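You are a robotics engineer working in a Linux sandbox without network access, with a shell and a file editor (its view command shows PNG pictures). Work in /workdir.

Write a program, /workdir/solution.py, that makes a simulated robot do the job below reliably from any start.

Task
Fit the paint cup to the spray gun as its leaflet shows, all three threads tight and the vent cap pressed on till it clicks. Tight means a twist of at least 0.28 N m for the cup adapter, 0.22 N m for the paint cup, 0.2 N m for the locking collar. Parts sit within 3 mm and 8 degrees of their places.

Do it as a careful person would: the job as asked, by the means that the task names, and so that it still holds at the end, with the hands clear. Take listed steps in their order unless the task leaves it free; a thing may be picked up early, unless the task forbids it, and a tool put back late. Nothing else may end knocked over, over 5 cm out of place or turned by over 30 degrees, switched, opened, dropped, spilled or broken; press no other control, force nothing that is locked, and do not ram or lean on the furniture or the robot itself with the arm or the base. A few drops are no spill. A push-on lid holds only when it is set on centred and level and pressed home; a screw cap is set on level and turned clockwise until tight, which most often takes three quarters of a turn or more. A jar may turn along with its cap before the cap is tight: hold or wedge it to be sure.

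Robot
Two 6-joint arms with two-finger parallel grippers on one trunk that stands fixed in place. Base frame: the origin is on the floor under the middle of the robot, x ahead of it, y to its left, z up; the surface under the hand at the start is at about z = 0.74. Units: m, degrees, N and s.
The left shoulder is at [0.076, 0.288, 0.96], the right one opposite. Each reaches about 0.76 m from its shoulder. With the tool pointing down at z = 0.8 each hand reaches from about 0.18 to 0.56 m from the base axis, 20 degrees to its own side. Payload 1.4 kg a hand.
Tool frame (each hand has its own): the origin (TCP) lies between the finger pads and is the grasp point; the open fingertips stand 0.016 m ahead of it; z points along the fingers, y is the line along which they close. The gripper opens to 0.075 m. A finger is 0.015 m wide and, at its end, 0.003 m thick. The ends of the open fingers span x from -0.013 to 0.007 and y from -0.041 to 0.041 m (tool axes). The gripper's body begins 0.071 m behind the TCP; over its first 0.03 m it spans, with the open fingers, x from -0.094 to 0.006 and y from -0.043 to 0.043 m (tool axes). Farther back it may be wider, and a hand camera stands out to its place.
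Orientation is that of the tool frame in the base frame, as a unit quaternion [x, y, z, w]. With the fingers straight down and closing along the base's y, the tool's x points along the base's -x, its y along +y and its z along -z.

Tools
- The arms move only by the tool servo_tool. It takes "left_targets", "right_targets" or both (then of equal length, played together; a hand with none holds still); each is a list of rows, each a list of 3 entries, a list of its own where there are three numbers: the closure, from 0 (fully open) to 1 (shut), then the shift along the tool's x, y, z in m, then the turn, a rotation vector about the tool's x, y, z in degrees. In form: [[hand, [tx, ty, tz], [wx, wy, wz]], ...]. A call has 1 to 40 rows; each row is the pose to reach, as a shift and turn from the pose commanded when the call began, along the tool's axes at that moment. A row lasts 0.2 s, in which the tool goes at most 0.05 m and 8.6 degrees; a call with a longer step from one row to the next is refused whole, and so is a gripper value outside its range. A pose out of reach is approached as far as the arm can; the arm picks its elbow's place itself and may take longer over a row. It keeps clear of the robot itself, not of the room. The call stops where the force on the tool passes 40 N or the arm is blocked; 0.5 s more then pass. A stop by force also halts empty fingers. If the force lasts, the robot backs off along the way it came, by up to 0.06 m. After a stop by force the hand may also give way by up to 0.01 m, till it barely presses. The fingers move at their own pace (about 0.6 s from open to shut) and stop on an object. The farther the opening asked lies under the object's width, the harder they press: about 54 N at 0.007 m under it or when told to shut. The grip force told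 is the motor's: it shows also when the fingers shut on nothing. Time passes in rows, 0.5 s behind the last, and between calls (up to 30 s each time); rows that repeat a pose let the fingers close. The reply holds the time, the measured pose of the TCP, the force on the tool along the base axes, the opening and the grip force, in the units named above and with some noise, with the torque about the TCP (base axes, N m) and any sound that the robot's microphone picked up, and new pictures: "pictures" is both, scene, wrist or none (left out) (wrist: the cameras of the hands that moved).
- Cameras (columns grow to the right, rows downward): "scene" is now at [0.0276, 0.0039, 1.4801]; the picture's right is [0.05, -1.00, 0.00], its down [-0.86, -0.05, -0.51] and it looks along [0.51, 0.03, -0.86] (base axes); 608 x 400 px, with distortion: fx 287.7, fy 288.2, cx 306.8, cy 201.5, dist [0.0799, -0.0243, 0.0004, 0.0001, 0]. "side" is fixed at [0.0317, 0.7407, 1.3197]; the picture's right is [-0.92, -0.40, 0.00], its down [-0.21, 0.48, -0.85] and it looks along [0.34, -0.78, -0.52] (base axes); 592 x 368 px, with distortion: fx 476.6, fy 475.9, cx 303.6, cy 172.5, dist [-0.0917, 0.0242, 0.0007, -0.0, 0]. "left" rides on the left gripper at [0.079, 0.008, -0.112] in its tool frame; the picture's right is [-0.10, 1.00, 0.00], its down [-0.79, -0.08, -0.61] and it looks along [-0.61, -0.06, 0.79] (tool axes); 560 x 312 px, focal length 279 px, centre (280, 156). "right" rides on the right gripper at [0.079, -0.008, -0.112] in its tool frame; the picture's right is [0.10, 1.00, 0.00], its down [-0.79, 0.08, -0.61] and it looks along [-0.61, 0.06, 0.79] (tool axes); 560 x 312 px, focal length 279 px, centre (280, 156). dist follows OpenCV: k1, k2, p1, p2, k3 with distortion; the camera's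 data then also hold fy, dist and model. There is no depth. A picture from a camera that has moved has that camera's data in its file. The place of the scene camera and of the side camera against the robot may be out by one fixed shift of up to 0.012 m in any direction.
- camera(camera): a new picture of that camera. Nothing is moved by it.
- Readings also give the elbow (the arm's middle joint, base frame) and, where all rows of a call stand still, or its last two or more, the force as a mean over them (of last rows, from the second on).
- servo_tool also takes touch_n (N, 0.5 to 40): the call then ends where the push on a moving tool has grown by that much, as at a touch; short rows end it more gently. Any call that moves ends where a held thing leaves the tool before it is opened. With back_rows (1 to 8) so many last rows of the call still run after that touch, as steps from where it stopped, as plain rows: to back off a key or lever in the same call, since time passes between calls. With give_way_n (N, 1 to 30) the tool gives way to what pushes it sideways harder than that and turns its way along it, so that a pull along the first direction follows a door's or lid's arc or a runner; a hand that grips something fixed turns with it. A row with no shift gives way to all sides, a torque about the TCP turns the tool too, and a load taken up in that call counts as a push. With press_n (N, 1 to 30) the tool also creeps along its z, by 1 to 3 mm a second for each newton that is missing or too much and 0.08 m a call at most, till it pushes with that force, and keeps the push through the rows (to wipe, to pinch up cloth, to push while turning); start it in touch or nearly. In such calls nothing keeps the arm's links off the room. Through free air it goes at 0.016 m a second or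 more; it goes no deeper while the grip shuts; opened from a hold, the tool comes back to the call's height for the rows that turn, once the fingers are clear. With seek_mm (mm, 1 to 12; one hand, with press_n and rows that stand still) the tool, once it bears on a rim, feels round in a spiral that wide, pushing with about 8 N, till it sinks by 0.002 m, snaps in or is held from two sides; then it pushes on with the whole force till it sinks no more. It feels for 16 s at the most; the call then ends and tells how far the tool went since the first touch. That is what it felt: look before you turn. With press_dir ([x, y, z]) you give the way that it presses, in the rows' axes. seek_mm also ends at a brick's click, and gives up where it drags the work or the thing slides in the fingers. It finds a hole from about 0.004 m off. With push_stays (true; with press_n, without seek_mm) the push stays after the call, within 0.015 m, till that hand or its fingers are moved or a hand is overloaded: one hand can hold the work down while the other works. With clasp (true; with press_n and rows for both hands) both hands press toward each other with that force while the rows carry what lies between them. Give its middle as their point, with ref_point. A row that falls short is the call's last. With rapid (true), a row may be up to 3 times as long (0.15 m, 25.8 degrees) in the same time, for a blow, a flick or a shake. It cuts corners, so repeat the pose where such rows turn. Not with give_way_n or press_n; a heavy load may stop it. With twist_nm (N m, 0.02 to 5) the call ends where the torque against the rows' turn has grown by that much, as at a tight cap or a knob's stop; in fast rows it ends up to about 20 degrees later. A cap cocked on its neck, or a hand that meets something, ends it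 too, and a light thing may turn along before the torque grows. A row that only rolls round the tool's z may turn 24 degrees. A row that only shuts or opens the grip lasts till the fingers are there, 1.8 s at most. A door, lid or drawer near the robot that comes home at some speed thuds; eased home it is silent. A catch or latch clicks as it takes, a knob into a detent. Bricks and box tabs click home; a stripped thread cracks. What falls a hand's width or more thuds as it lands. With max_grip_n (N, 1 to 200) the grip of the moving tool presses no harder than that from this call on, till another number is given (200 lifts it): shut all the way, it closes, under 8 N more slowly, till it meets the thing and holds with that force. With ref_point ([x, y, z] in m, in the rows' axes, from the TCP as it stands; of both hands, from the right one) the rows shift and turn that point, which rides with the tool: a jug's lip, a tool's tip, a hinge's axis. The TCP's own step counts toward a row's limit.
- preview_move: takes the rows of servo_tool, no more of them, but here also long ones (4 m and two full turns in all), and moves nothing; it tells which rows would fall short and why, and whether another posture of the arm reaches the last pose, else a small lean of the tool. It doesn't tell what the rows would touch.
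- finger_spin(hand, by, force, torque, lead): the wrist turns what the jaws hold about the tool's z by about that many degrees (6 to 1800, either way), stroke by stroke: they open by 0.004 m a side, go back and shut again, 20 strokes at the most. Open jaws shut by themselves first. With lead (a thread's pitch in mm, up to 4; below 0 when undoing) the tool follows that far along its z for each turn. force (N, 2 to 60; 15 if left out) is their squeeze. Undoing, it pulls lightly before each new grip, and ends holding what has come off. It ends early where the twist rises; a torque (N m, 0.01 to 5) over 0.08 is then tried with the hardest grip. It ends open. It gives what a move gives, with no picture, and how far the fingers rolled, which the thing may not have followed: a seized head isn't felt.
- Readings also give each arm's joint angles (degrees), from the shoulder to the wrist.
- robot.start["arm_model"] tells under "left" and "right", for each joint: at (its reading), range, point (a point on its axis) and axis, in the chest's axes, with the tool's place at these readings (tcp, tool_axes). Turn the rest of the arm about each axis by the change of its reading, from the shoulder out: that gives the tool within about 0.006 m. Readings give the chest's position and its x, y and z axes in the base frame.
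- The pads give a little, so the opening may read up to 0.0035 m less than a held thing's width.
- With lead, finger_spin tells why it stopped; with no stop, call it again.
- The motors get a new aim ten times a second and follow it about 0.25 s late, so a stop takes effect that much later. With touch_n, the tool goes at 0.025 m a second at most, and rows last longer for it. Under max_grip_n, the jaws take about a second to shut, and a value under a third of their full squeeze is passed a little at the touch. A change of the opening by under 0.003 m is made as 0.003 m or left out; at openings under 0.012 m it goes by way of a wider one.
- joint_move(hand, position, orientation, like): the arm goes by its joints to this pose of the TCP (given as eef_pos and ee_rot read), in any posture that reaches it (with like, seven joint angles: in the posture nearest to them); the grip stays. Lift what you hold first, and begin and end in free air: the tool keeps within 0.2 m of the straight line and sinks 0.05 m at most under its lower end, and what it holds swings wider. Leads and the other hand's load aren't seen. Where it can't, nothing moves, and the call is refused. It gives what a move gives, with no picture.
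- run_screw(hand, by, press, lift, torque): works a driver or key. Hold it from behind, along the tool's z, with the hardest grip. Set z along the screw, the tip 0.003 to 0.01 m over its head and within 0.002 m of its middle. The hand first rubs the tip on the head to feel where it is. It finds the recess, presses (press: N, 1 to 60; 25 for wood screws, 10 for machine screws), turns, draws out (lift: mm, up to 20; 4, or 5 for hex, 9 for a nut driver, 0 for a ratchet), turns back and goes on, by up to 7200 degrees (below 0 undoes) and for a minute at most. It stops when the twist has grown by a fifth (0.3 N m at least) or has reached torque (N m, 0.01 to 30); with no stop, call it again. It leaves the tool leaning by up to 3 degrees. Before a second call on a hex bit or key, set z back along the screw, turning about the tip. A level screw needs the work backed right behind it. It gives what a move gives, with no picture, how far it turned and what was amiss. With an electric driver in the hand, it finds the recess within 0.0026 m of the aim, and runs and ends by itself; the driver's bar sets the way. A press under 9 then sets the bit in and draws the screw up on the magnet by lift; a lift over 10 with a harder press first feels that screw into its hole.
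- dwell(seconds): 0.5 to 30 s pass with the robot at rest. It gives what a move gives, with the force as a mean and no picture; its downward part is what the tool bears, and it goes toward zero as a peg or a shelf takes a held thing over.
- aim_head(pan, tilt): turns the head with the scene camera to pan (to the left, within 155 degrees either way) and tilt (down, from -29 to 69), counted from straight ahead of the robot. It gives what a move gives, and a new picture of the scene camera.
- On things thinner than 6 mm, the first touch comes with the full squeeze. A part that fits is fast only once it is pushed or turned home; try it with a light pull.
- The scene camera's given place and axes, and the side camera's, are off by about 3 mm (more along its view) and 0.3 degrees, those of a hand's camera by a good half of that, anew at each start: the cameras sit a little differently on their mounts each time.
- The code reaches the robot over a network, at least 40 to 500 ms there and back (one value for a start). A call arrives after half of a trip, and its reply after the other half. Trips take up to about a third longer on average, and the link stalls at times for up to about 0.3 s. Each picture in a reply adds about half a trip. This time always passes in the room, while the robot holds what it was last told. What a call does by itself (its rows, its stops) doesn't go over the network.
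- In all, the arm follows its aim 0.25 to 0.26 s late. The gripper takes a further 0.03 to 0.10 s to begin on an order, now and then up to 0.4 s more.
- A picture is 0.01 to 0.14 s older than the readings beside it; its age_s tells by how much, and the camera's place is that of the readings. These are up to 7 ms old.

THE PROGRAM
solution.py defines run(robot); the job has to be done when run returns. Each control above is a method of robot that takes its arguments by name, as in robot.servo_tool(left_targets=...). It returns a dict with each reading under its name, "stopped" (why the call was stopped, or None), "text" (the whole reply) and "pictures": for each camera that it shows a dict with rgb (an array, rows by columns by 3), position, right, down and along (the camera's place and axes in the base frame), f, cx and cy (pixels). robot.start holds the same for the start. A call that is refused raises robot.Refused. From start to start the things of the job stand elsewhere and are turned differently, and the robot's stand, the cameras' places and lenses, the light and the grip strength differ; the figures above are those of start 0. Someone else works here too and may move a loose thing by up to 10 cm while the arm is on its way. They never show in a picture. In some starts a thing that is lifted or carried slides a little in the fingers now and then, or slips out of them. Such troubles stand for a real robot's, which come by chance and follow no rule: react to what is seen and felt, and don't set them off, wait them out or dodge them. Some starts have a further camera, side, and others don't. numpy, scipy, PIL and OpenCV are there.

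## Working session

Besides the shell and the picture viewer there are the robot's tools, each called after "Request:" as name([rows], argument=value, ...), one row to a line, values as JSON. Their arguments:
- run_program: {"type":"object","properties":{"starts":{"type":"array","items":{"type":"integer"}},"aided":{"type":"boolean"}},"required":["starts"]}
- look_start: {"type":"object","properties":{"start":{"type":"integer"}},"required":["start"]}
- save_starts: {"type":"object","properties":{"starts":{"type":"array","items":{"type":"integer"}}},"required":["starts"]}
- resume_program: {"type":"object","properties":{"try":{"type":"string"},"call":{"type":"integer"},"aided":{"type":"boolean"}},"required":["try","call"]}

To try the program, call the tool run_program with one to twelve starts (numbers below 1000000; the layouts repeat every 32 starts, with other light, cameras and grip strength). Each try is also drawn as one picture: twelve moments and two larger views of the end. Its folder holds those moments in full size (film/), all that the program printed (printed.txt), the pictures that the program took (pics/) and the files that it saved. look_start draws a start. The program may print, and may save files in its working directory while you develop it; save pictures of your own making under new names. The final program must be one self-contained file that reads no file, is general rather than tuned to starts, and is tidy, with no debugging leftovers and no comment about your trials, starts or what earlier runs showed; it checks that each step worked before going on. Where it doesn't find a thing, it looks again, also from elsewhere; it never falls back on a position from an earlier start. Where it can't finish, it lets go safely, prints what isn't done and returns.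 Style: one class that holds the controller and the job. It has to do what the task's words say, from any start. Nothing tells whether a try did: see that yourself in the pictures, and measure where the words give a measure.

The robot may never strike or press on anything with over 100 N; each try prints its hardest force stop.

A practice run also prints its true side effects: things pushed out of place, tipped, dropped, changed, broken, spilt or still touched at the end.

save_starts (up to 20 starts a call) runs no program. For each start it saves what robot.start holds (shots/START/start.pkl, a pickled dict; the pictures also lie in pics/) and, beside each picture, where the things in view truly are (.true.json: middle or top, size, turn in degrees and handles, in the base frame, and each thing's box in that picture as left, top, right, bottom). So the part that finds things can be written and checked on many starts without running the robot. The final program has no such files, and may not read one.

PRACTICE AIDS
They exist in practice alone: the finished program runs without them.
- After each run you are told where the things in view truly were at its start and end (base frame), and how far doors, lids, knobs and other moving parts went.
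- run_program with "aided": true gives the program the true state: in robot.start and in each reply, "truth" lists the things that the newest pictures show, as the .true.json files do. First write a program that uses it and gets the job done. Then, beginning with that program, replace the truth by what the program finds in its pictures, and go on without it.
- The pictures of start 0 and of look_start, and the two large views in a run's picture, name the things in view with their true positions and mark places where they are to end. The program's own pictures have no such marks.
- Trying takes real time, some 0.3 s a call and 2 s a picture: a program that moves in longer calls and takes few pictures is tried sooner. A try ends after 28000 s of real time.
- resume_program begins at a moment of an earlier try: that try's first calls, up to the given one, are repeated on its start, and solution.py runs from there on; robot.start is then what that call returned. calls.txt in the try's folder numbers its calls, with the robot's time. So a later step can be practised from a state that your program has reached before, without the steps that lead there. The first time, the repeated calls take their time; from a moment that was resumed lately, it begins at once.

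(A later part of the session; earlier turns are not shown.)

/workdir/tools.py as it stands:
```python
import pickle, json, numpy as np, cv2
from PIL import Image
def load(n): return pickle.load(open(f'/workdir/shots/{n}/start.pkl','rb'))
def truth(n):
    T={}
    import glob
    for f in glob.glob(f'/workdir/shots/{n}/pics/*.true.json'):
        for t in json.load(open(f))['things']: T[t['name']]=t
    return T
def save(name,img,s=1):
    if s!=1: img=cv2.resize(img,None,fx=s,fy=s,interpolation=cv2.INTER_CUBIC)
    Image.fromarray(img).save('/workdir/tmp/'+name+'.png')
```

View /workdir/tmp/m.png

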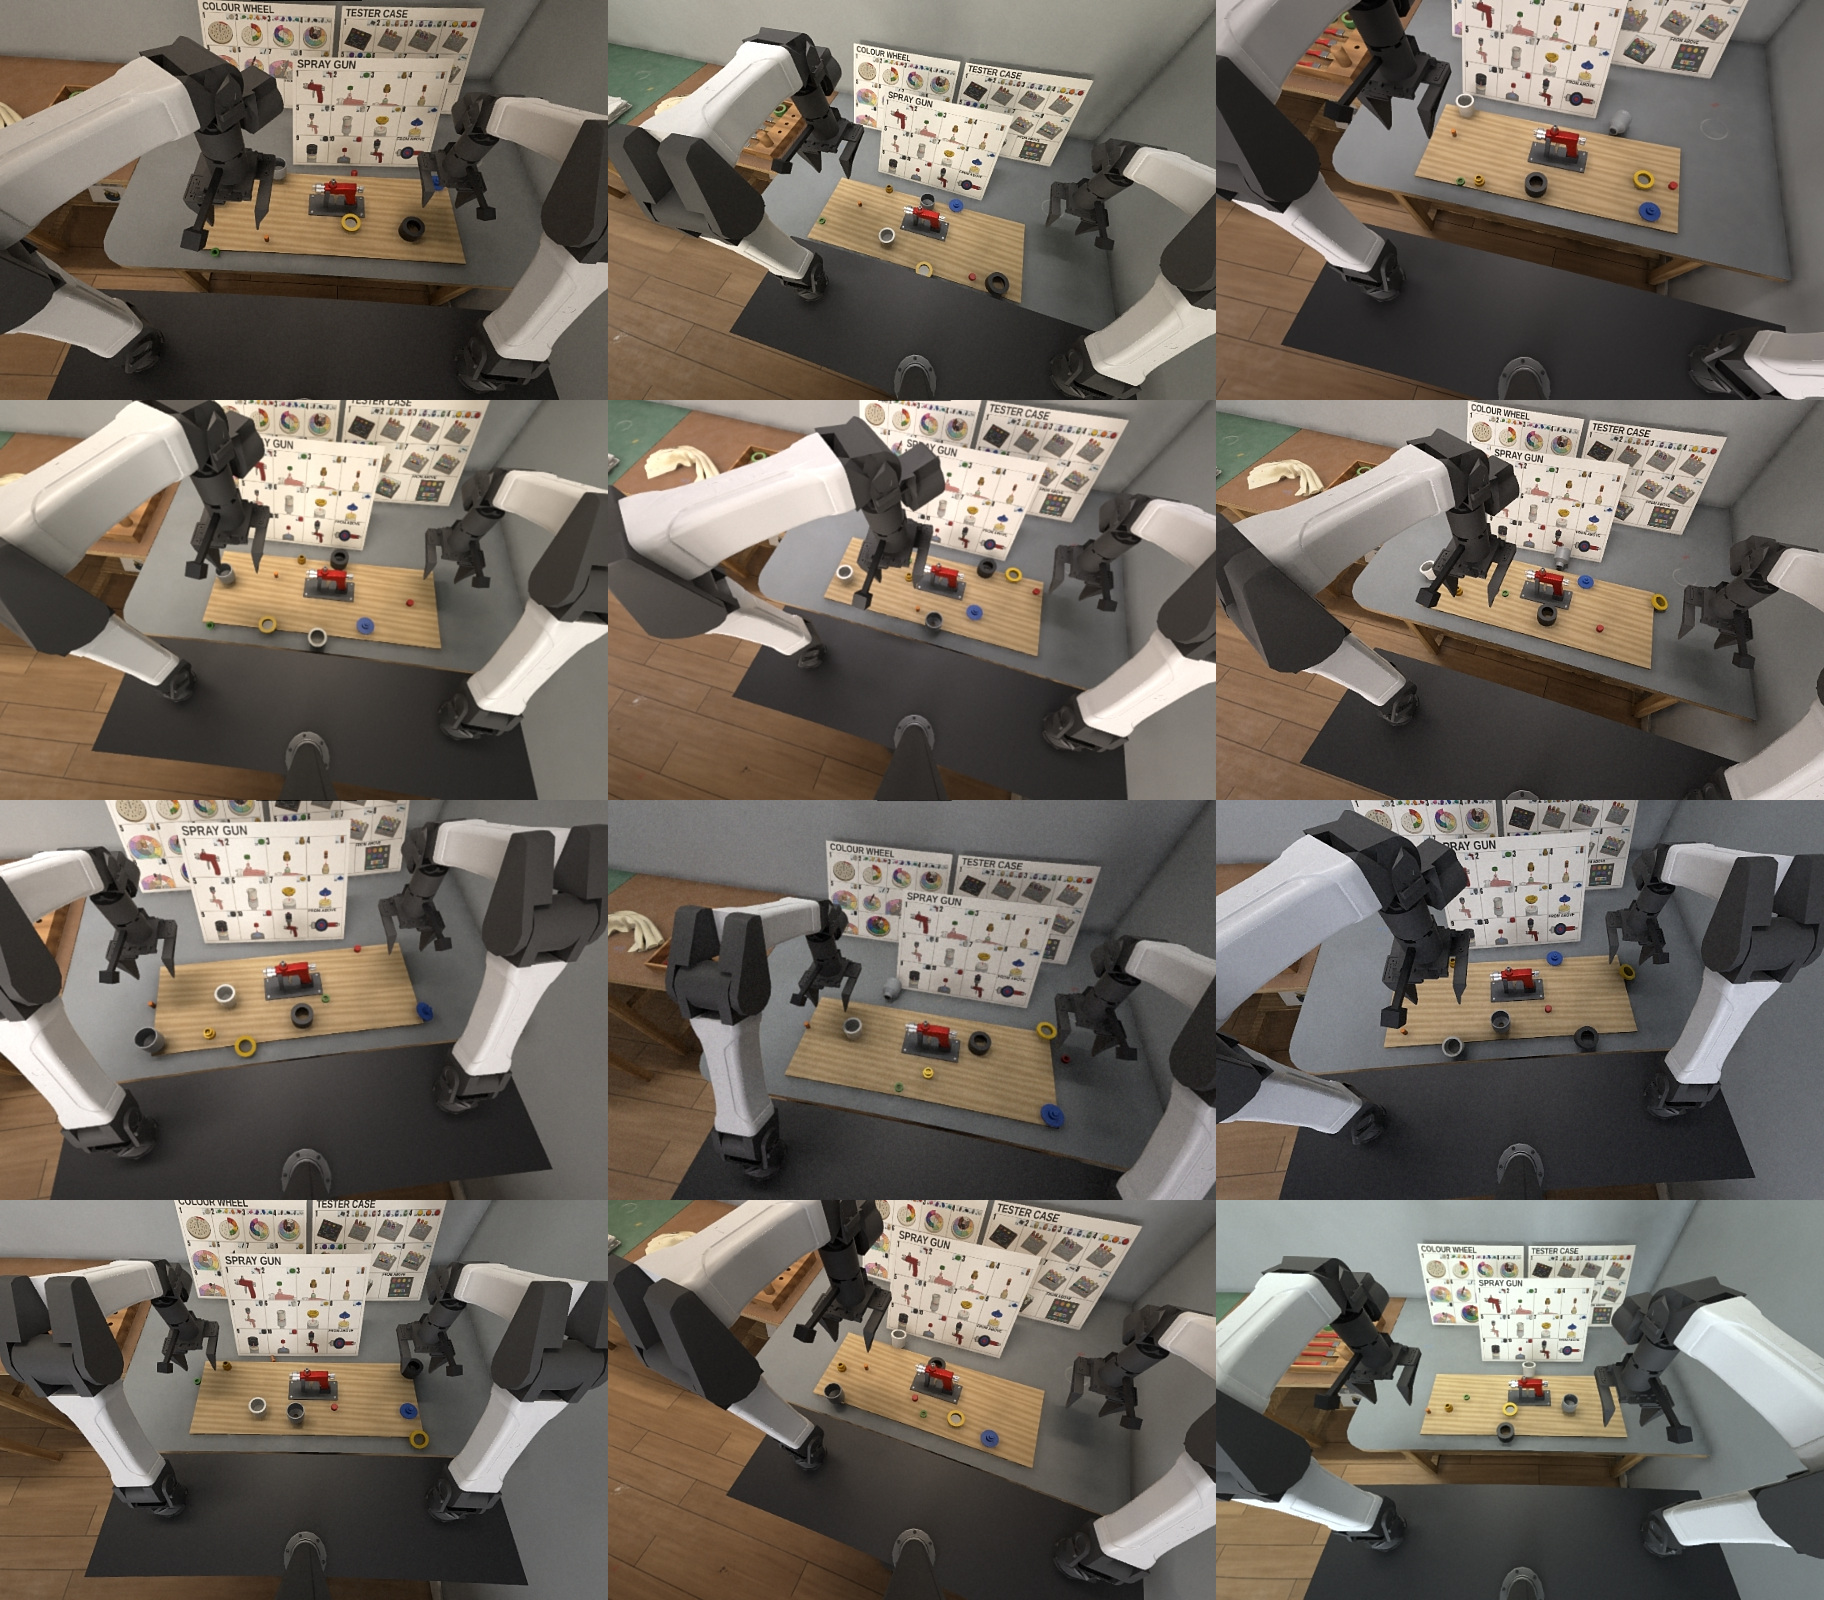

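```bash
cd /workdir; python3 -c "
from tools import *
names=['sealing ring','cup adapter','plug filter','paint cup','cup liner','paint strainer','cup lid','locking collar','vent cap']
print(names)
for n in range(32):
    T=truth(n); 
    g=T['spray gun']['centre']
    s='%2d g(%.3f,%.3f,%d) '%(n,g[0],g[1],T['spray gun']['yaw'])
    for k in names:
        if k in T:
            t=T[k]; s+='|%.2f,%5.2f,%s'%(t['centre'][0],t['centre'][1],('T%-2d'%t['tilt'] if t['tilt'] else ('low' if t['foot_top_z'][0]<0.745 else '   ')))
        else: s+='|      --      '
    print(s)
print()
for n in range(32):
    T=truth(n); print(n,[k for k in T if k not in names+['spray gun','gun parts board','spray gun leaflet']], T.get('spray gun leaflet',{}).get('centre'), T['gun parts board']['centre'])
"
```

```text
['sealing ring', 'cup adapter', 'plug filter', 'paint cup', 'cup liner', 'paint strainer', 'cup lid', 'locking collar', 'vent cap']
 0 g(0.447,-0.064,-90) |0.29, 0.25,T33|0.54, 0.26,   |0.33, 0.12,   |0.54, 0.11,   |0.45, 0.27,   |0.39,-0.10,   |0.54,-0.36,   |0.38,-0.27,   |0.57,-0.12,T31
 1 g(0.347,0.086,-90) |0.26, 0.43,   |0.45, 0.25,   |0.36, 0.33,   |0.42, 0.10,   |0.26, 0.19,   |0.20, 0.04,   |0.46,-0.01,   |0.22,-0.17,   |0.23,-0.10,   
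 2 g(0.497,0.036,-90) |0.36, 0.27,   |0.37, 0.22,   |0.50, 0.34,   |0.64,-0.12,T90|0.59, 0.33,   |0.47,-0.20,   |0.39,-0.22,   |0.39, 0.07,   |0.48,-0.28,   
 3 g(0.397,-0.014,-90) |0.24, 0.33,T30|0.49, 0.08,   |0.43, 0.16,   |0.40, 0.31,   |0.23, 0.00,T20|0.26, 0.15,   |0.29,-0.13,   |0.50,-0.04,   |0.38,-0.27,   
 4 g(0.397,0.036,-90) |0.46, 0.17,   |0.40, 0.15,   |0.29, 0.09,   |0.25, 0.03,   |0.34, 0.35,   |0.50,-0.19,   |0.33,-0.09,   |0.50,-0.10,   |0.46,-0.27,   
 5 g(0.497,0.086,-90) |0.46, 0.21,   |0.42, 0.36,   |0.52, 0.43,   |0.65, 0.07,T70|0.47, 0.47,T17|0.57,-0.26,T21|0.58,-0.03,   |0.42, 0.06,   |0.42,-0.10,   
 6 g(0.397,-0.014,-90) |0.35,-0.10,   |0.28, 0.21,   |0.39, 0.36,low|0.27, 0.34,   |0.38, 0.16,   |0.24, 0.12,T25|0.28,-0.36,T25|0.30,-0.03,   |0.50,-0.22,   
 7 g(0.397,0.036,-90) |0.27, 0.10,   |0.32, 0.03,   |0.39, 0.40,   |0.56, 0.19,T90|0.40, 0.26,   |0.51,-0.28,   |0.27,-0.28,   |0.42,-0.10,   |0.43,-0.33,T180
 8 g(0.397,-0.014,-90) |0.35, 0.32,   |0.50, 0.17,   |0.28, 0.30,   |0.28, 0.03,   |0.23, 0.16,T18|0.43,-0.36,T21|0.50,-0.14,   |0.23,-0.20,T13|0.33,-0.10,   
 9 g(0.397,-0.014,-90) |0.43, 0.37,low|0.48, 0.27,   |0.52, 0.12,T90|0.30, 0.04,   |0.32, 0.15,   |0.24,-0.33,T23|0.33,-0.31,   |0.47,-0.34,   |0.34,-0.08,   
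10 g(0.397,0.086,-90) |0.29, 0.09,   |0.36, 0.40,   |0.39, 0.33,   |0.25, 0.36,   |0.53, 0.27,T15|0.31,-0.01,   |0.29,-0.12,   |0.46, 0.10,   |0.34, 0.14,   
11 g(0.497,-0.014,-90) |0.49, 0.22,   |0.45, 0.27,   |0.43, 0.34,   |0.45,-0.16,   |0.62,-0.01,T21|0.44, 0.05,   |0.62,-0.32,T23|0.35, 0.06,   |0.45,-0.29,   
12 g(0.547,0.036,-90) |0.40,-0.04,   |0.67, 0.24,T21|0.51, 0.30,   |0.50, 0.38,   |0.64, 0.02,   |0.47,-0.29,   |0.41,-0.18,   |0.43, 0.08,   |0.54,-0.21,   
13 g(0.447,0.086,-90) |0.30, 0.33,   |0.43, 0.45,   |0.49, 0.41,   |0.39, 0.31,   |0.30, 0.21,   |0.34, 0.07,   |0.28,-0.14,T23|0.54, 0.17,   |0.52,-0.03,   
14 g(0.397,-0.064,-90) |0.51, 0.12,T37|0.23,-0.16,T23|0.25, 0.14,   |0.26, 0.30,   |0.45, 0.07,   |0.27,-0.30,   |0.48,-0.34,   |0.32,-0.19,   |0.34,-0.39,   
15 g(0.497,0.086,-90) |0.58, 0.02,   |0.43, 0.25,   |0.33, 0.32,low|0.56, 0.20,   |0.40, 0.38,   |0.60,-0.17,   |0.42, 0.06,   |0.37,-0.22,   |0.58, 0.13,   
16 g(0.397,0.086,-90) |0.48, 0.35,   |0.30, 0.40,   |0.45, 0.13,   |0.32, 0.28,   |0.49, 0.19,   |0.27, 0.10,   |0.25, 0.02,   |0.24,-0.06,T18|0.24,-0.13,low
17 g(0.447,-0.014,-90) |0.44, 0.09,   |0.55, 0.20,   |0.49, 0.05,   |0.37,-0.12,   |0.36, 0.06,   |0.54,-0.01,   |0.51,-0.25,   |0.54,-0.16,   |0.29,-0.06,low
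18 g(0.497,-0.014,-90) |0.37,-0.03,   |0.60, 0.07,   |0.52, 0.16,   |0.35, 0.23,   |0.44, 0.13,   |0.36,-0.34,   |0.33,-0.26,T21|0.57,-0.12,   |0.56,-0.04,   
19 g(0.397,0.036,-90) |0.51,-0.03,T32|0.28, 0.33,   |0.34, 0.07,   |0.50, 0.22,   |0.31, 0.20,   |0.24,-0.03,T25|0.52,-0.17,T21|0.36,-0.29,   |0.31,-0.06,   
20 g(0.447,-0.064,-90) |0.48, 0.18,   |0.34, 0.02,   |0.38, 0.10,   |0.53,-0.02,   |0.28, 0.29,T20|0.45,-0.37,   |0.30,-0.14,   |0.55,-0.26,   |0.42,-0.28,   
21 g(0.547,-0.014,-90) |0.43,-0.06,   |0.45,-0.01,   |0.51, 0.34,   |0.57,-0.15,   |0.43, 0.24,   |0.61,-0.04,   |0.50,-0.29,   |0.60,-0.31,   |0.52,-0.36,T90
22 g(0.447,0.086,-90) |0.53,-0.01,   |0.47, 0.44,   |0.40, 0.22,   |0.31, 0.41,   |0.32, 0.07,   |0.34, 0.17,   |0.38,-0.04,   |0.28,-0.01,T13|0.51, 0.14,   
23 g(0.447,0.036,-90) |0.54, 0.02,   |0.49, 0.16,   |0.38, 0.12,   |0.38,-0.04,   |0.39, 0.35,   |0.51,-0.21,   |0.42,-0.27,   |0.30,-0.03,   |0.33,-0.33,T180
24 g(0.347,0.086,-90) |0.39, 0.29,   |0.21, 0.02,   |0.22, 0.12,   |0.46, 0.27,   |0.21, 0.24,   |0.21,-0.20,   |0.39,-0.13,   |0.47, 0.02,T13|0.40, 0.08,   
25 g(0.597,-0.014,-90) |0.43, 0.04,low|0.48, 0.15,   |0.48, 0.08,   |0.49,-0.02,   |0.43, 0.32,T20|0.57, 0.10,   |0.51,-0.10,   |0.68,-0.05,   |0.48,-0.32,   
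26 g(0.397,0.036,-90) |0.48, 0.09,   |0.44, 0.15,   |0.37, 0.26,   |0.28, 0.46,T60|0.53, 0.23,T15|0.37, 0.17,   |0.35,-0.19,   |0.26,-0.27,   |0.21,-0.02,T180
27 g(0.447,0.086,-90) |0.36, 0.17,   |0.41, 0.38,   |0.34, 0.26,   |0.60,-0.00,T90|0.56, 0.21,   |0.28,-0.05,T19|0.36, 0.10,   |0.33,-0.25,   |0.35,-0.13,   
28 g(0.497,-0.014,-90) |0.34, 0.31,T37|0.46, 0.32,   |0.51, 0.33,   |0.66,-0.15,T90|0.42,-0.01,   |0.59,-0.06,   |0.35,-0.27,   |0.58,-0.31,   |0.52,-0.22,   
29 g(0.497,-0.014,-90) |0.45,-0.15,   |0.36, 0.15,   |0.37, 0.08,   |0.67, 0.29,T90|0.38,-0.01,   |0.41,-0.21,   |0.59,-0.03,   |0.48,-0.33,   |0.55,-0.34,   
30 g(0.397,0.086,-90) |0.27, 0.23,   |0.36, 0.41,   |0.52, 0.36,low|0.49, 0.23,   |0.28, 0.43,   |0.52,-0.19,T18|0.26,-0.12,   |0.49,-0.06,   |0.46,-0.13,   
31 g(0.397,0.036,-90) |0.40,-0.06,   |0.35,-0.07,   |0.27, 0.40,   |0.49, 0.08,   |0.42, 0.23,   |0.28,-0.02,   |0.34,-0.26,   |0.28, 0.14,   |0.48,-0.02,   

0 [] [0.698, -0.136, 0.873] [0.427, -0.047, 0.791]
1 [] [0.616, 0.115, 0.873] [0.327, 0.103, 0.791]
2 [] None [0.477, 0.053, 0.791]
3 [] [0.667, 0.088, 0.873] [0.377, 0.003, 0.791]
4 [] [0.661, 0.047, 0.873] [0.377, 0.053, 0.791]
5 [] None [0.477, 0.103, 0.791]
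6 [] [0.657, 0.014, 0.873] [0.377, 0.003, 0.791]
7 [] [0.685, -0.03, 0.873] [0.377, 0.053, 0.791]
8 [] [0.664, -0.026, 0.873] [0.377, 0.003, 0.791]
9 [] [0.633, 0.038, 0.873] [0.377, 0.003, 0.791]
10 [] None [0.377, 0.103, 0.791]
11 [] None [0.477, 0.003, 0.791]
12 [] None [0.527, 0.053, 0.791]
13 [] None [0.427, 0.103, 0.791]
14 [] None [0.377, -0.047, 0.791]
15 [] None [0.477, 0.103, 0.791]
16 [] [0.633, 0.195, 0.873] [0.377, 0.103, 0.791]
17 [] None [0.427, 0.003, 0.791]
18 [] [0.745, 0.082, 0.873] [0.477, 0.003, 0.791]
19 [] None [0.377, 0.053, 0.791]
20 [] [0.719, -0.085, 0.873] [0.427, -0.047, 0.791]Traceback (most recent call last):
  File "<string>", line 16, in <module>
    T=truth(n); print(n,[k for k in T if k not in names+['spray gun','gun parts board','spray gun leaflet']], T.get('spray gun leaflet',{}).get('centre'), T['gun parts board']['centre'])
                                                                                                                                                           ~^^^^^^^^^^^^^^^^^^^
KeyError: 'gun parts board'
```

```bash
cd /workdir; cat > solution.py <<'E'
import numpy as np, pickle, os, inspect
from scipy.spatial.transform import Rotation as Rot

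def run(robot):
    print(os.getcwd(), [a for a in dir(robot)])
    R0=np.diag([-1.,1,-1])
    out=[]
    def go(hand,p,R):
        r=robot.joint_move(hand=hand,position=list(p),orientation=list(Rot.from_matrix(R).as_quat()))
        print(r['text'])
        return r
    R=Rot.from_euler('y',-20,degrees=True).as_matrix()@R0
    go('left',[0.3,0.4,0.95],R0)
    for z,x in ((0.90,0.64),(0.84,0.595),(0.79,0.55)):
        for y in (-0.29,-0.19,-0.09,0.01):
            if z<0.8 and y>-0.2: z=0.85;x=0.55
            try:
                go('right',[x,y,z+0.03],R)
                r=robot.camera(camera='right')
                out.append(r)
            except robot.Refused as e: print('refused',e)
    r=robot.aim_head(pan=-10,tilt=45)
    print(r.keys()); print(r.get('truth'))
    pickle.dump(out,open('out.pkl','wb'))
E
```

```text
(no output)
```

Request:
run_program(starts=[0], aided=true)

```text
start 0: the program ran to its end; ended at 13 s after 19 calls; force stops 0; side effects: none; picture: runs/003_start0/film.png
truly, at the start (base frame, m): sealing ring middle [0.29, 0.251, 0.749], turned 40.0 degrees; plug filter middle [0.33, 0.12, 0.761], turned -85.0 degrees; cup liner middle [0.452, 0.273, 0.771], turned -126.0 degrees; paint strainer middle [0.389, -0.105, 0.757], turned -171.0 degrees; cup lid middle [0.539, -0.361, 0.763], turned 162.0 degrees; cup adapter middle [0.538, 0.262, 0.762], turned 148.0 degrees; paint cup middle [0.542, 0.11, 0.78], turned 45.0 degrees; locking collar middle [0.377, -0.265, 0.767], turned 24.0 degrees; vent cap middle [0.568, -0.122, 0.751], turned -69.0 degrees; spray gun middle [0.447, -0.064, 0.817], turned -90.0 degrees; gun parts board middle [0.427, -0.047, 0.791], turned -90.0 degrees; spray gun leaflet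 middle [0.698, -0.136, 0.873], turned -88.0 degrees
truly, at the end (base frame, m): sealing ring middle [0.29, 0.251, 0.749], turned 40.0 degrees; plug filter middle [0.33, 0.12, 0.761], turned -85.0 degrees; cup liner middle [0.452, 0.273, 0.771], turned -126.0 degrees; paint strainer middle [0.389, -0.105, 0.757], turned -171.0 degrees; cup lid middle [0.539, -0.361, 0.763], turned 162.0 degrees; cup adapter middle [0.538, 0.262, 0.762], turned 148.0 degrees; paint cup middle [0.542, 0.11, 0.78], turned 45.0 degrees; locking collar middle [0.377, -0.265, 0.767], turned 24.0 degrees; vent cap middle [0.568, -0.122, 0.751], turned -69.0 degrees; spray gun middle [0.447, -0.064, 0.817], turned -90.0 degrees; spray gun leaflet middle [0.698, -0.136, 0.873], turned -88.0 degrees; gun parts board middle [0.427, -0.047, 0.791], turned -90.0 degrees; tester case leaflet middle [0.946, -0.267, 0.873], turned -90.0 degrees
.5, 22.3]
right_elbow: [0.2821, -0.2009, 1.1012]
chest position: [-0.0001, 0.0002, 0.96]
chest axes: [[1.0, 0.0, 0.0], [0.0, 1.0, 0.0], [0.0, 0.0, 1.0]]
head pan, tilt: [3.0, 59.2]
refused it found no way there; nothing moved
dict_keys(['stopped', 'text', 'clock', 'left_eef_pos', 'left_ee_rot', 'left_ft_force', 'left_torque', 'left_grip_width', 'left_finger_force', 'left_joint angles', 'left_elbow', 'right_eef_pos', 'right_ee_rot', 'right_ft_force', 'right_torque', 'right_grip_width', 'right_finger_force', 'right_joint angles', 'right_elbow', 'chest position', 'chest axes', 'head pan, tilt', 'truth', 'pictures'])
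[{'name': 'sealing ring', 'centre': [0.29, 0.251, 0.749], 'size': [0.022, 0.021, 0.008], 'yaw': 40.0, 'tilt': 33, 'foot_top_z': [0.738, 0.761]}, {'name': 'plug filter', 'centre': [0.33, 0.12, 0.761], 'size': [0.012, 0.012, 0.024], 'yaw': -85.0, 'tilt': 0, 'foot_top_z': [0.749, 0.773]}, {'name': 'cup liner', 'centre': [0.452, 0.273, 0.771], 'size': [0.052, 0.051, 0.045], 'yaw': -126.0, 'tilt': 0, 'foot_top_z': [0.749, 0.794]}, {'name': 'paint strainer', 'centre': [0.389, -0.105, 0.757], 'size': [0.052, 0.051, 0.017], 'yaw': -171.0, 'tilt': 0, 'foot_top_z': [0.749, 0.766]}, {'name': 'cup lid', 'centre': [0.539, -0.361, 0.763], 'size': [0.052, 0.052, 0.029], 'yaw': 162.0, 'tilt': 0, 'foot_top_z': [0.749, 0.778]}, {'name': 'cup adapter', 'centre': [0.538, 0.262, 0.762], 'size': [0.027, 0.027, 0.026], 'yaw': 148.0, 'tilt': 0, 'foot_top_z': [0.749, 0.775]}, {'name': 'paint cup', 'centre': [0.542, 0.11, 0.78], 'size': [0.052, 0.052, 0.062], 'yaw': 45.0, 'tilt': 0, 'foot_top_z': [0.749, 0.811]}, {'name': 'locking collar', 'centre': [0.377, -0.265, 0.767], 'size': [0.058, 0.057, 0.037], 'yaw': 24.0, 'tilt': 0, 'foot_top_z': [0.749, 0.786]}, {'name': 'vent cap', 'centre': [0.568, -0.122, 0.751], 'size': [0.02, 0.02, 0.014], 'yaw': -69.0, 'tilt': 31, 'foot_top_z': [0.738, 0.763]}, {'name': 'spray gun', 'centre': [0.447, -0.064, 0.817], 'size': [0.127, 0.031, 0.124], 'yaw': -90.0, 'tilt': 0, 'foot_top_z': [0.755, 0.879]}, {'name': 'spray gun leaflet', 'centre': [0.698, -0.136, 0.873], 'size': [0.42, 0.193, 0.265], 'yaw': -88.0, 'tilt': 0, 'foot_top_z': [0.74, 1.005]}, {'name': 'gun parts board', 'centre': [0.427, -0.047, 0.791], 'size': [0.7, 0.26, 0.103], 'yaw': -90.0, 'tilt': 0, 'foot_top_z': [0.74, 0.843]}, {'name': 'tester case leaflet', 'centre': [0.946, -0.267, 0.873], 'size':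 [0.42, 0.193, 0.265], 'yaw': -90.0, 'tilt': 0, 'foot_top_z': [0.74, 1.005]}]
```

```bash
cd /workdir; ls -R runs | head -60; grep -v '^left\|^chest\|^head' runs/003_start0/printed.txt | head -70; cat runs/003_start0/calls.txt
```

```text
runs:
003_start0

runs/003_start0:
calls.txt
film
film.png
out.pkl
pics
printed.txt
solution.py

runs/003_start0/film:
00_0s.png
01_0s.png
02_5s.png
03_5s.png
04_5s.png
05_11s.png
06_11s.png
07_13s.png
08_13s.png
09_13s.png
10_13s.png
11_13s.png

runs/003_start0/pics:
000_left.json
000_left.png
000_right.json
000_right.png
000_scene.json
000_scene.png
000_side.json
000_side.png
007_right.json
007_right.png
010_right.json
010_right.png
014_right.json
014_right.png
016_right.json
016_right.png
019_right.json
019_right.png
021_scene.json
021_scene.png
/workdir/runs/003_start0 ['Refused', '__class__', '__delattr__', '__dict__', '__dir__', '__doc__', '__eq__', '__firstlineno__', '__format__', '__ge__', '__getattr__', '__getattribute__', '__getstate__', '__gt__', '__hash__', '__init__', '__init_subclass__', '__le__', '__lt__', '__module__', '__ne__', '__new__', '__reduce__', '__reduce_ex__', '__repr__', '__setattr__', '__sizeof__', '__static_attributes__', '__str__', '__subclasshook__', '__weakref__', '_answer', '_n', 'start']
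clock: 1.5
right_eef_pos: [0.3926, -0.3008, 0.8828]
right_ee_rot: [0.0, 1.0, 0.002, -0.012]
right_ft_force: [0.1, 0.1, -0.3]
right_torque: [0.04, -0.01, -0.01]
right_grip_width: 0.0749
right_finger_force: 0.0
right_joint angles: [-0.2, 27.3, 0.0, 93.2, 60.9, 89.8, -0.2]
right_elbow: [0.2009, -0.2999, 1.1949]
refused it found no way there; nothing moved
refused it found no way there; nothing moved
refused it found no way there; nothing moved
refused it found no way there; nothing moved
clock: 4.0
right_eef_pos: [0.5961, -0.2915, 0.8765]
right_ee_rot: [0.0, 0.984, 0.001, 0.178]
right_ft_force: [3.6, 0.7, -0.1]
right_torque: [-0.01, 0.05, 0.01]
right_grip_width: 0.0749
right_finger_force: 0.0
right_joint angles: [0.9, 57.0, 0.0, 43.8, 58.8, 90.2, 0.8]
right_elbow: [0.3008, -0.296, 1.104]
clock: 5.4
right_eef_pos: [0.5935, -0.1846, 0.8721]
right_ee_rot: [-0.007, 0.985, 0.004, 0.173]
right_ft_force: [-2.5, -0.7, -0.3]
right_torque: [0.01, -0.01, 0.03]
right_grip_width: 0.0749
right_finger_force: 0.1
right_joint angles: [12.4, 63.4, 0.0, 32.5, 64.5, 93.7, 11.0]
right_elbow: [0.3099, -0.2452, 1.078]
refused it found no way there; nothing moved
refused it found no way there; nothing moved
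clock: 7.7
right_eef_pos: [0.5499, -0.2902, 0.8166]
right_ee_rot: [0.002, 0.985, -0.001, 0.175]
right_ft_force: [0.7, -0.3, 1.4]
right_torque: [0.01, -0.01, 0.0]
right_grip_width: 0.0749
right_finger_force: 0.0
right_joint angles: [1.2, 46.4, 0.0, 77.0, 36.5, 90.6, 1.3]
right_elbow: [0.2708, -0.296, 1.142]
clock: 9.2
right_eef_pos: [0.5475, -0.1866, 0.8744]
right_ee_rot: [-0.006, 0.986, 0.003, 0.168]
right_ft_force: [-1.1, -0.4, -1.4]
right_torque: [0.05, -0.04, 0.01]
right_grip_width: 0.0749
right_finger_force: 0.0
right_joint angles: [13.4, 46.8, 0.0, 62.7, 51.7, 94.0, 12.0]
right_elbow: [0.2668, -0.251, 1.1412]
clock: 10.8
right_eef_pos: [0.551, -0.0874, 0.886]
right_ee_rot: [-0.004, 0.984, 0.006, 0.179]
right_ft_force: [-1.4, -0.9, -0.4]
right_torque: [0.01, 0.0, 0.03]
right_grip_width: 0.0749
right_finger_force: 0.0
right_joint angles: [24.0, 57.7, 0.0, 40.2, 62.9, 97.5, 22.3]
right_elbow: [0.2821, -0.2009, 1.1012]
refused it found no way there; nothing moved
dict_keys(['stopped', 'text', 'clock', 'left_eef_pos', 'left_ee_rot', 'left_ft_force', 'left_torque', 'left_grip_width', 'left_finger_force', 'left_joint angles', 'left_elbow', 'right_eef_pos', 'right_ee_rot', 'right_ft_force', 'right_torque', 'right_grip_width', 'right_finger_force', 'right_joint angles', 'right_elbow', 'chest position', 'chest axes', 'head pan, tilt', 'truth', 'pictures'])
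[{'name': 'sealing ring', 'centre': [0.29, 0.251, 0.749], 'size': [0.022, 0.021, 0.008], 'yaw': 40.0, 'tilt': 33, 'foot_top_z': [0.738, 0.761]}, {'name': 'plug filter', 'centre': [0.33, 0.12, 0.761], 'size': [0.012, 0.012, 0.024], 'yaw': -85.0, 'tilt': 0, 'foot_top_z': [0.749, 0.773]}, {'name': 'cup liner', 'centre': [0.452, 0.273, 0.771], 'size': [0.052, 0.051, 0.045], 'yaw': -126.0, 'tilt': 0, 'foot_top_z': [0.749, 0.794]}, {'name': 'paint strainer', 'centre': [0.389, -0.105, 0.757], 'size': [0.052, 0.051, 0.017], 'yaw': -171.0, 'tilt': 0, 'foot_top_z': [0.749, 0.766]}, {'name': 'cup lid', 'centre': [0.539, -0.361, 0.763], 'size': [0.052, 0.052, 0.029], 'yaw': 162.0, 'tilt': 0, 'foot_top_z': [0.749, 0.778]}, {'name': 'cup adapter', 'centre': [0.538, 0.262, 0.762], 'size': [0.027, 0.027, 0.026], 'yaw': 148.0, 'tilt': 0, 'foot_top_z': [0.749, 0.775]}, {'name': 'paint cup', 'centre': [0.542, 0.11, 0.78], 'size': [0.052, 0.052, 0.062], 'yaw': 45.0, 'tilt': 0, 'foot_top_z': [0.749, 0.811]}, {'name': 'locking collar', 'centre': [0.377, -0.265, 0.767], 'size': [0.058, 0.057, 0.037], 'yaw': 24.0, 'tilt': 0, 'foot_top_z': [0.749, 0.786]}, {'name': 'vent cap', 'centre': [0.568, -0.122, 0.751], 'size': [0.02, 0.02, 0.014], 'yaw': -69.0, 'tilt': 31, 'foot_top_z': [0.738, 0.763]}, {'name': 'spray gun', 'centre': [0.447, -0.064, 0.817], 'size': [0.127, 0.031, 0.124], 'yaw': -90.0, 'tilt': 0, 'foot_top_z': [0.755, 0.879]}, {'name': 'spray gun leaflet', 'centre': [0.698, -0.136, 0.873], 'size': [0.42, 0.193, 0.265], 'yaw': -88.0, 'tilt': 0, 'foot_top_z': [0.74, 1.005]}, {'name': 'gun parts board', 'centre': [0.427, -0.047, 0.791], 'size': [0.7, 0.26, 0.103], 'yaw': -90.0, 'tilt': 0, 'foot_top_z': [0.74, 0.843]}, {'name': 'tester case leaflet', 'centre': [0.946, -0.267, 0.873], 'size':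 [0.42, 0.193, 0.265], 'yaw': -90.0, 'tilt': 0, 'foot_top_z': [0.74, 1.005]}]
1 1.5 s joint_move
2 4.0 s joint_move
3 4.2 s camera
4 5.4 s joint_move
5 5.7 s camera
6 7.7 s joint_move
7 8.0 s camera
8 9.2 s joint_move
9 9.4 s camera
10 10.8 s joint_move
11 11.0 s camera
12 12.8 s aim_head
```

View /workdir/runs/003_start0/film.png

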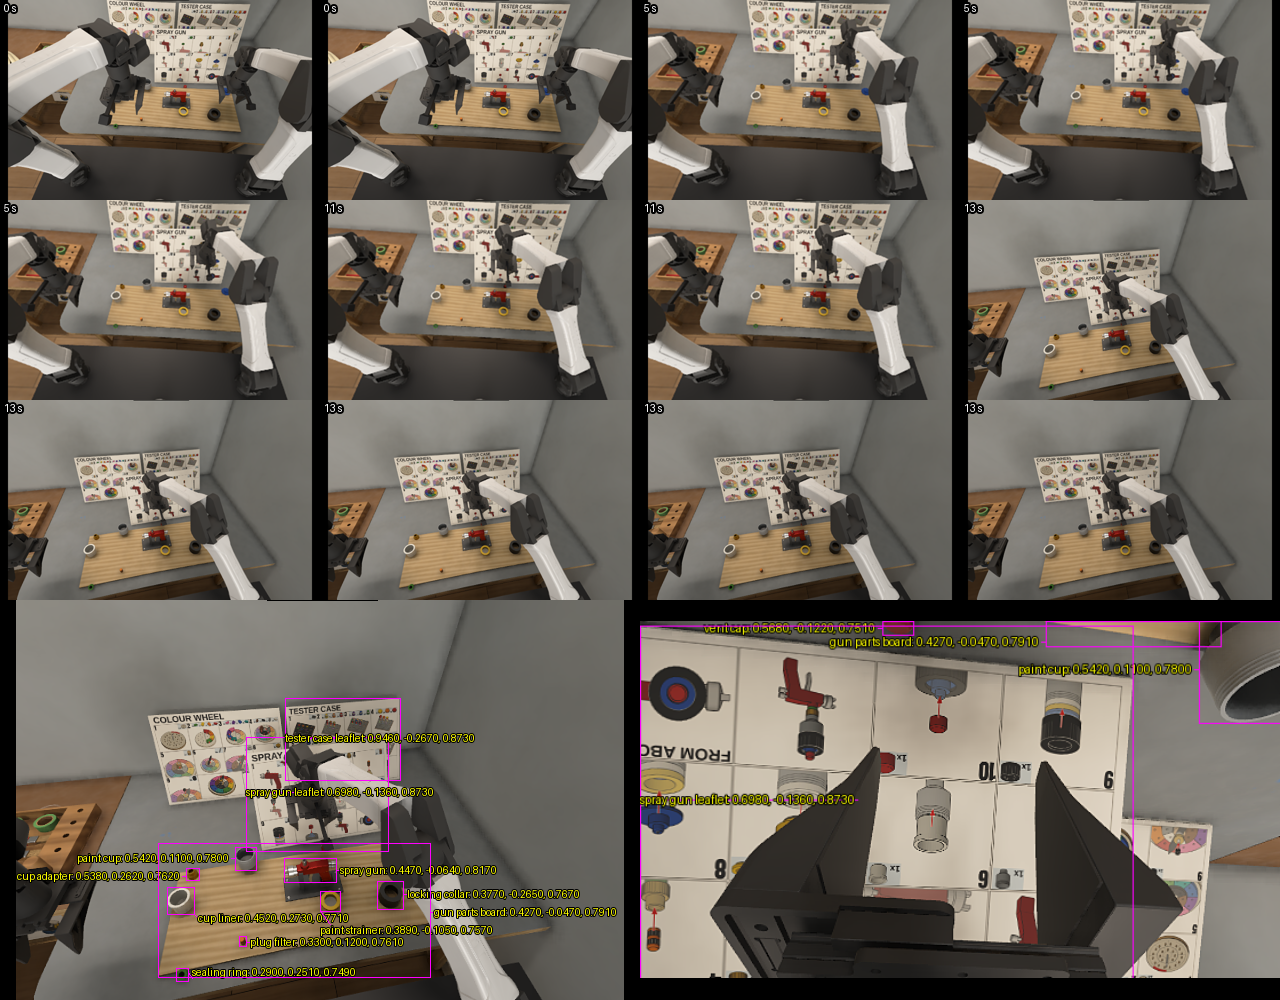

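```bash
cd /workdir; python3 -c "
from tools import *
ims=[np.array(Image.open(f'runs/003_start0/pics/{n}_right.png').convert('RGB'))[::-1,::-1] for n in ('007','010','016','019')]
save('m',np.vstack([np.hstack(ims[:2]),np.hstack(ims[2:])]).copy(),1.7)
"
```

```text
(no output)
```

View /workdir/tmp/m.png

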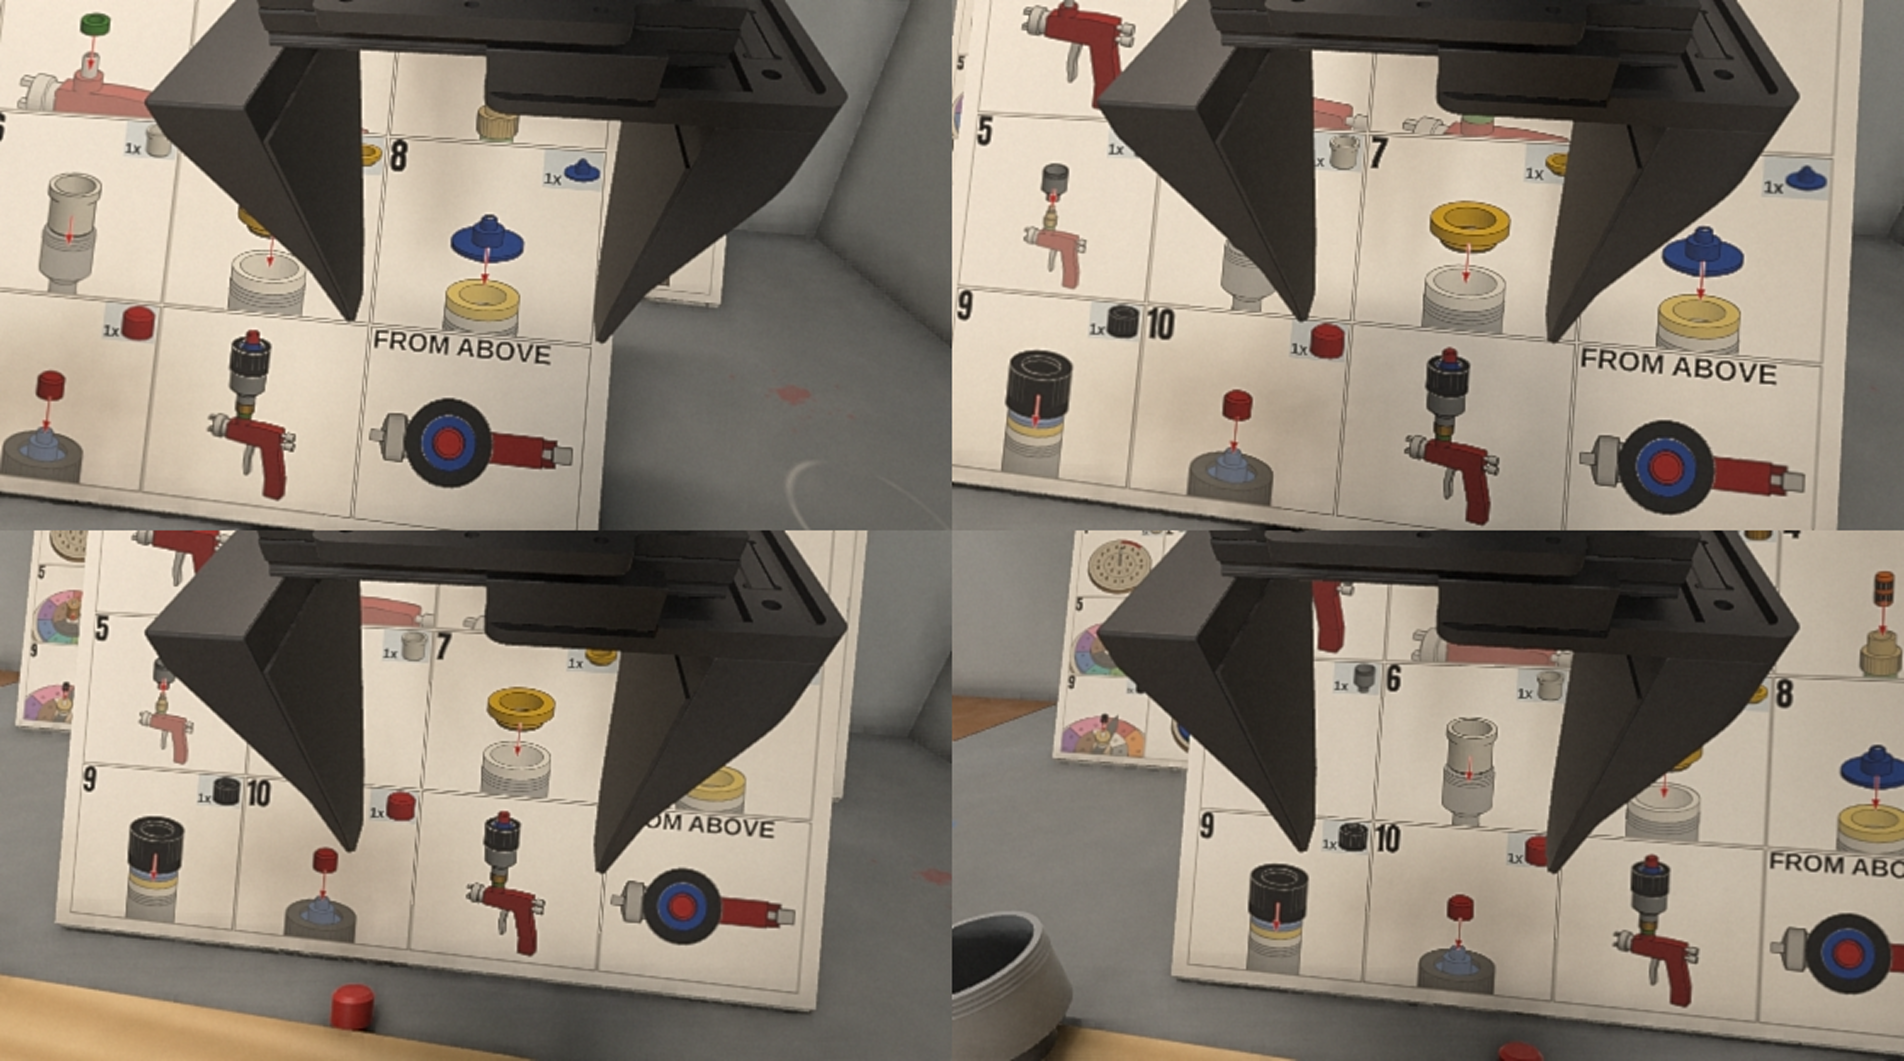

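```bash
cd /workdir; cat > kin.py <<'E'
import numpy as np
from scipy.spatial.transform import Rotation as Rot
def rot(v):
    v=np.asarray(v,float); a=np.sqrt(v@v)
    if a<1e-12: return np.eye(3)
    x,y,z=v/a; K=np.array([[0,-z,y],[z,0,-x],[-y,x,0]])
    return np.eye(3)+np.sin(a)*K+(1-np.cos(a))*K@K
def log(R): return Rot.from_matrix(R).as_rotvec()
J=[0,1,3,4,5,6]
class Arm:
    def __init__(s,m,chest):
        s.at=np.radians(m['at'])[J]; s.rng=np.radians(m['range'])[J]
        s.pt=np.array(m['point'])[J]+chest; s.ax=np.array(m['axis'])[J]; s.ax/=np.linalg.norm(s.ax,axis=1)[:,None]
        s.tcp=np.array(m['tcp'])+chest; s.R=Rot.from_matrix(np.array(m['tool_axes']).T).as_matrix()
    def fk(s,q):
        R=np.eye(3); t=np.zeros(3); P=[];A=[]
        for i in range(6):
            P.append(R@s.pt[i]+t); A.append(R@s.ax[i])
            r=rot(s.ax[i]*(q[i]-s.at[i])); t=t+R@(s.pt[i]-r@s.pt[i]); R=R@r
        return R@s.tcp+t,R@s.R,np.array(P),np.array(A)
    def ik(s,p,R,q=None,n=40):
        if q is None: q=np.radians([0,30,90,50,90,0])
        q=np.array(q,float)
        for i in range(n):
            p0,R0,P,A=s.fk(q)
            e=np.r_[p-p0,0.2*log(R@R0.T)]
            if e@e<1e-9: break
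            Jm=np.r_[np.cross(A,p0-P).T,0.2*A.T]
            d=Jm.T@np.linalg.solve(Jm@Jm.T+1e-4*np.eye(6),e)
            d*=min(1,0.4/np.abs(d).max())
            q=np.clip(q+d,s.rng[:,0],s.rng[:,1])
        return q,np.sqrt(e@e)
def tool(yaw,tilt):
    return rot([0,0,np.radians(yaw)])@rot([0,-np.radians(tilt),0])@np.diag([-1.,1,-1])
E
python3 -c "
from tools import *
from kin import *
s=load(0)
A=Arm(s['arm_model']['right'],np.array(s['chest position']))
np.set_printoptions(precision=4,suppress=True)
p,R,P,Ax=A.fk(np.radians([0,0,90,0,90,0])); print(p,R,P,Ax,sep='\n')
p,R,P,Ax=A.fk(np.radians([0.9, 57.0, 43.8, 58.8, 90.2, 0.8])); print(p, Rot.from_matrix(R).as_quat())
# tilt range feasible vs radius, z
for z in (0.755,0.8,0.88,0.92,0.96,1.0,1.04):
    row=''
    for r in np.arange(0.15,0.75,0.05):
        ok=[t for t in range(-30,95,5) if A.ik(np.array([0.06+r,-0.3,z]),tool(0,t))[1]<1e-3]
        row+=' %.2f:%3s..%-3s'%(r,min(ok) if ok else '-',max(ok) if ok else '-')
    print(z,row)
"
```

```text
[ 0.5652 -0.2998  1.24  ]
[[ 0.0001 -0.      1.    ]
 [-0.      1.      0.    ]
 [-1.     -0.      0.0001]]
[[ 0.0599 -0.2998  0.9191]
 [ 0.0799 -0.2998  0.96  ]
 [ 0.0798 -0.2998  1.224 ]
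 [ 0.3249 -0.2997  1.284 ]
 [ 0.3989 -0.2998  1.3235]
 [ 0.4342 -0.2998  1.2841]]
[[ 0.      0.      1.    ]
 [-0.      1.      0.    ]
 [-0.      1.     -0.    ]
 [-0.      1.      0.    ]
 [ 0.0002  0.     -1.    ]
 [ 1.      0.      0.0001]]
[ 0.5957 -0.2914  0.8763] [-0.0006  0.9842  0.0009  0.1772]
0.755  0.15:-30..20  0.20:-30..30  0.25:-30..45  0.30:-30..55  0.35:-30..60  0.40:-20..65  0.45:-10..70  0.50:  5..75  0.55: 15..85  0.60: 30..90  0.65: 40..90  0.70: 55..90 
0.8  0.15:-30..30  0.20:-30..35  0.25:-30..45  0.30:-30..60  0.35:-25..65  0.40:-15..70  0.45: -5..75  0.50:  5..80  0.55: 15..85  0.60: 30..90  0.65: 40..90  0.70: 55..90 
0.88  0.15:-30..50  0.20:-30..55  0.25:-30..60  0.30:-25..65  0.35:-20..80  0.40:-10..80  0.45:  0..85  0.50: 10..90  0.55: 20..90  0.60: 35..90  0.65: 45..90  0.70: 55..90 
0.92  0.15:-30..55  0.20:-30..65  0.25:-25..70  0.30:-20..75  0.35:-10..85  0.40: -5..85  0.45:  5..90  0.50: 15..90  0.55: 25..90  0.60: 35..90  0.65: 45..90  0.70: 60..90 
0.96  0.15:-25..60  0.20:-20..70  0.25:-15..80  0.30:-10..80  0.35: -5..90  0.40:  0..90  0.45: 10..90  0.50: 20..90  0.55: 30..90  0.60: 40..90  0.65: 50..90  0.70: 65..90 
1.0  0.15:-10..65  0.20:-10..75  0.25: -5..90  0.30: -5..90  0.35:  0..90  0.40: 10..90  0.45: 15..90  0.50: 25..90  0.55: 35..90  0.60: 45..90  0.65: 55..90  0.70: 65..90 
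1.04  0.15: 10..70  0.20:  5..80  0.25:  5..90  0.30:  5..90  0.35: 10..90  0.40: 15..90  0.45: 20..90  0.50: 30..90  0.55: 40..90  0.60: 50..90  0.65: 60..90  0.70: 70..90 
```

```bash
cd /workdir; cat > build.sh <<'E'
#!/bin/bash
# usage: build.sh a.py b.py ... -> solution.py
cat "$@" | grep -v '^from \(kin\|lib\|vis\|tools\|geo\) import' > /workdir/solution.py
python3 -m py_compile /workdir/solution.py
E
chmod +x build.sh
cat > lib.py <<'E'
from kin import *
import pickle
class Bot:
    def __init__(s,robot):
        s.r=robot; s.last=robot.start
        s.arm={h:Arm(pickle.load(open('/workdir/shots/0/start.pkl','rb'))['arm_model'][h],np.array([0,0,0.96])) for h in ('left','right')}
        s.cmd={h:s.pose(h) for h in s.arm}
        s.grip={h:0. for h in s.arm}
        s.log=[]
    def pose(s,h):
        return np.array(s.last[h+'_eef_pos']),Rot.from_quat(s.last[h+'_ee_rot']).as_matrix()
    def q(s,h): return np.radians(s.last[h+'_joint angles'])[J]
    def call(s,name,**k):
        s.last=getattr(s.r,name)(**k); s.log.append((name,k,s.last,dict(s.cmd))); return s.last
    def jm(s,h,p,R):
        s.call('joint_move',hand=h,position=[float(x) for x in p],orientation=[float(x) for x in Rot.from_matrix(R).as_quat()])
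        s.cmd[h]=(np.array(p,float),R)
    def move(s,h,p,R=None,grip=None,step=0.03,dstep=7,hold=0,**k):
        p0,R0=s.cmd[h]; p=np.array(p,float)
        if R is None: R=R0
        if grip is not None: s.grip[h]=grip
        d=R0.T@(p-p0); w=np.degrees(log(R0.T@R))
        n=int(max(1,np.ceil(np.linalg.norm(d)/step),np.ceil(np.linalg.norm(w)/dstep)))
        rows=[[s.grip[h],(d*i/n).tolist(),(w*i/n).tolist()] for i in range(1,n+1)]
        rows+=[rows[-1]]*hold
        s.cmd[h]=(p,R)
        r=s.call('servo_tool',**{h+'_targets':rows},**k)
        if r['stopped']:
            print('STOPPED',r['stopped']); s.cmd[h]=s.pose(h)
        return r
    def show(s,h,tag=''):
        p,R=s.pose(h); pc,Rc=s.cmd[h]
        np.set_printoptions(precision=1,suppress=True,linewidth=200)
        print(tag,'t',s.last['clock'],'p',p*1000,'lag',(p-pc)*1000,'rlag',np.degrees(log(R@Rc.T)),'F',s.last[h+'_ft_force'],'T',s.last[h+'_torque'],'w',s.last[h+'_grip_width'],s.last[h+'_finger_force'])
    def truth(s):
        return {t['name']:t for t in s.last['truth']}
    def dump(s):
        pickle.dump(s.log,open('log.pkl','wb'))
E
cat > ex1.py <<'E'
from lib import *
def run(robot):
    b=Bot(robot)
    T=b.truth()
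    g=np.array(T['spray gun']['centre'])
    b.jm('left',[0.3,0.4,0.98],tool(0,10)); b.jm('right',[0.3,-0.4,0.98],tool(0,10))
    b.call('camera',camera='scene')
    for h,sg in (('left',-1),('right',1)):
        for yaw,tilt,off in ((40,30,[0,0.025,0.10]),(40,10,[0,0.025,0.10]),(0,30,[0,0.025,0.10]),(70,30,[0,0.025,0.10]),(30,55,[0,0.025,0.09]),(0,50,[-0.035,0.0,0.06]),(0,50,[-0.045,0.0,0.02]),(0,0,[-0.0,0.0,0.10])):
            try:
                b.jm(h,g+off+[0,0,0.05],tool(sg*yaw,tilt))
                b.move(h,g+off,pictures='wrist',hold=1); b.show(h,(yaw,tilt))
                b.move(h,g+off+[0,0,0.06])
            except robot.Refused as e: print('refused',h,yaw,tilt,e)
        b.jm(h,[0.3,-0.4*sg,0.98],tool(0,10))
    b.dump()
E
./build.sh kin.py lib.py ex1.py
```

```text
(no output)
```

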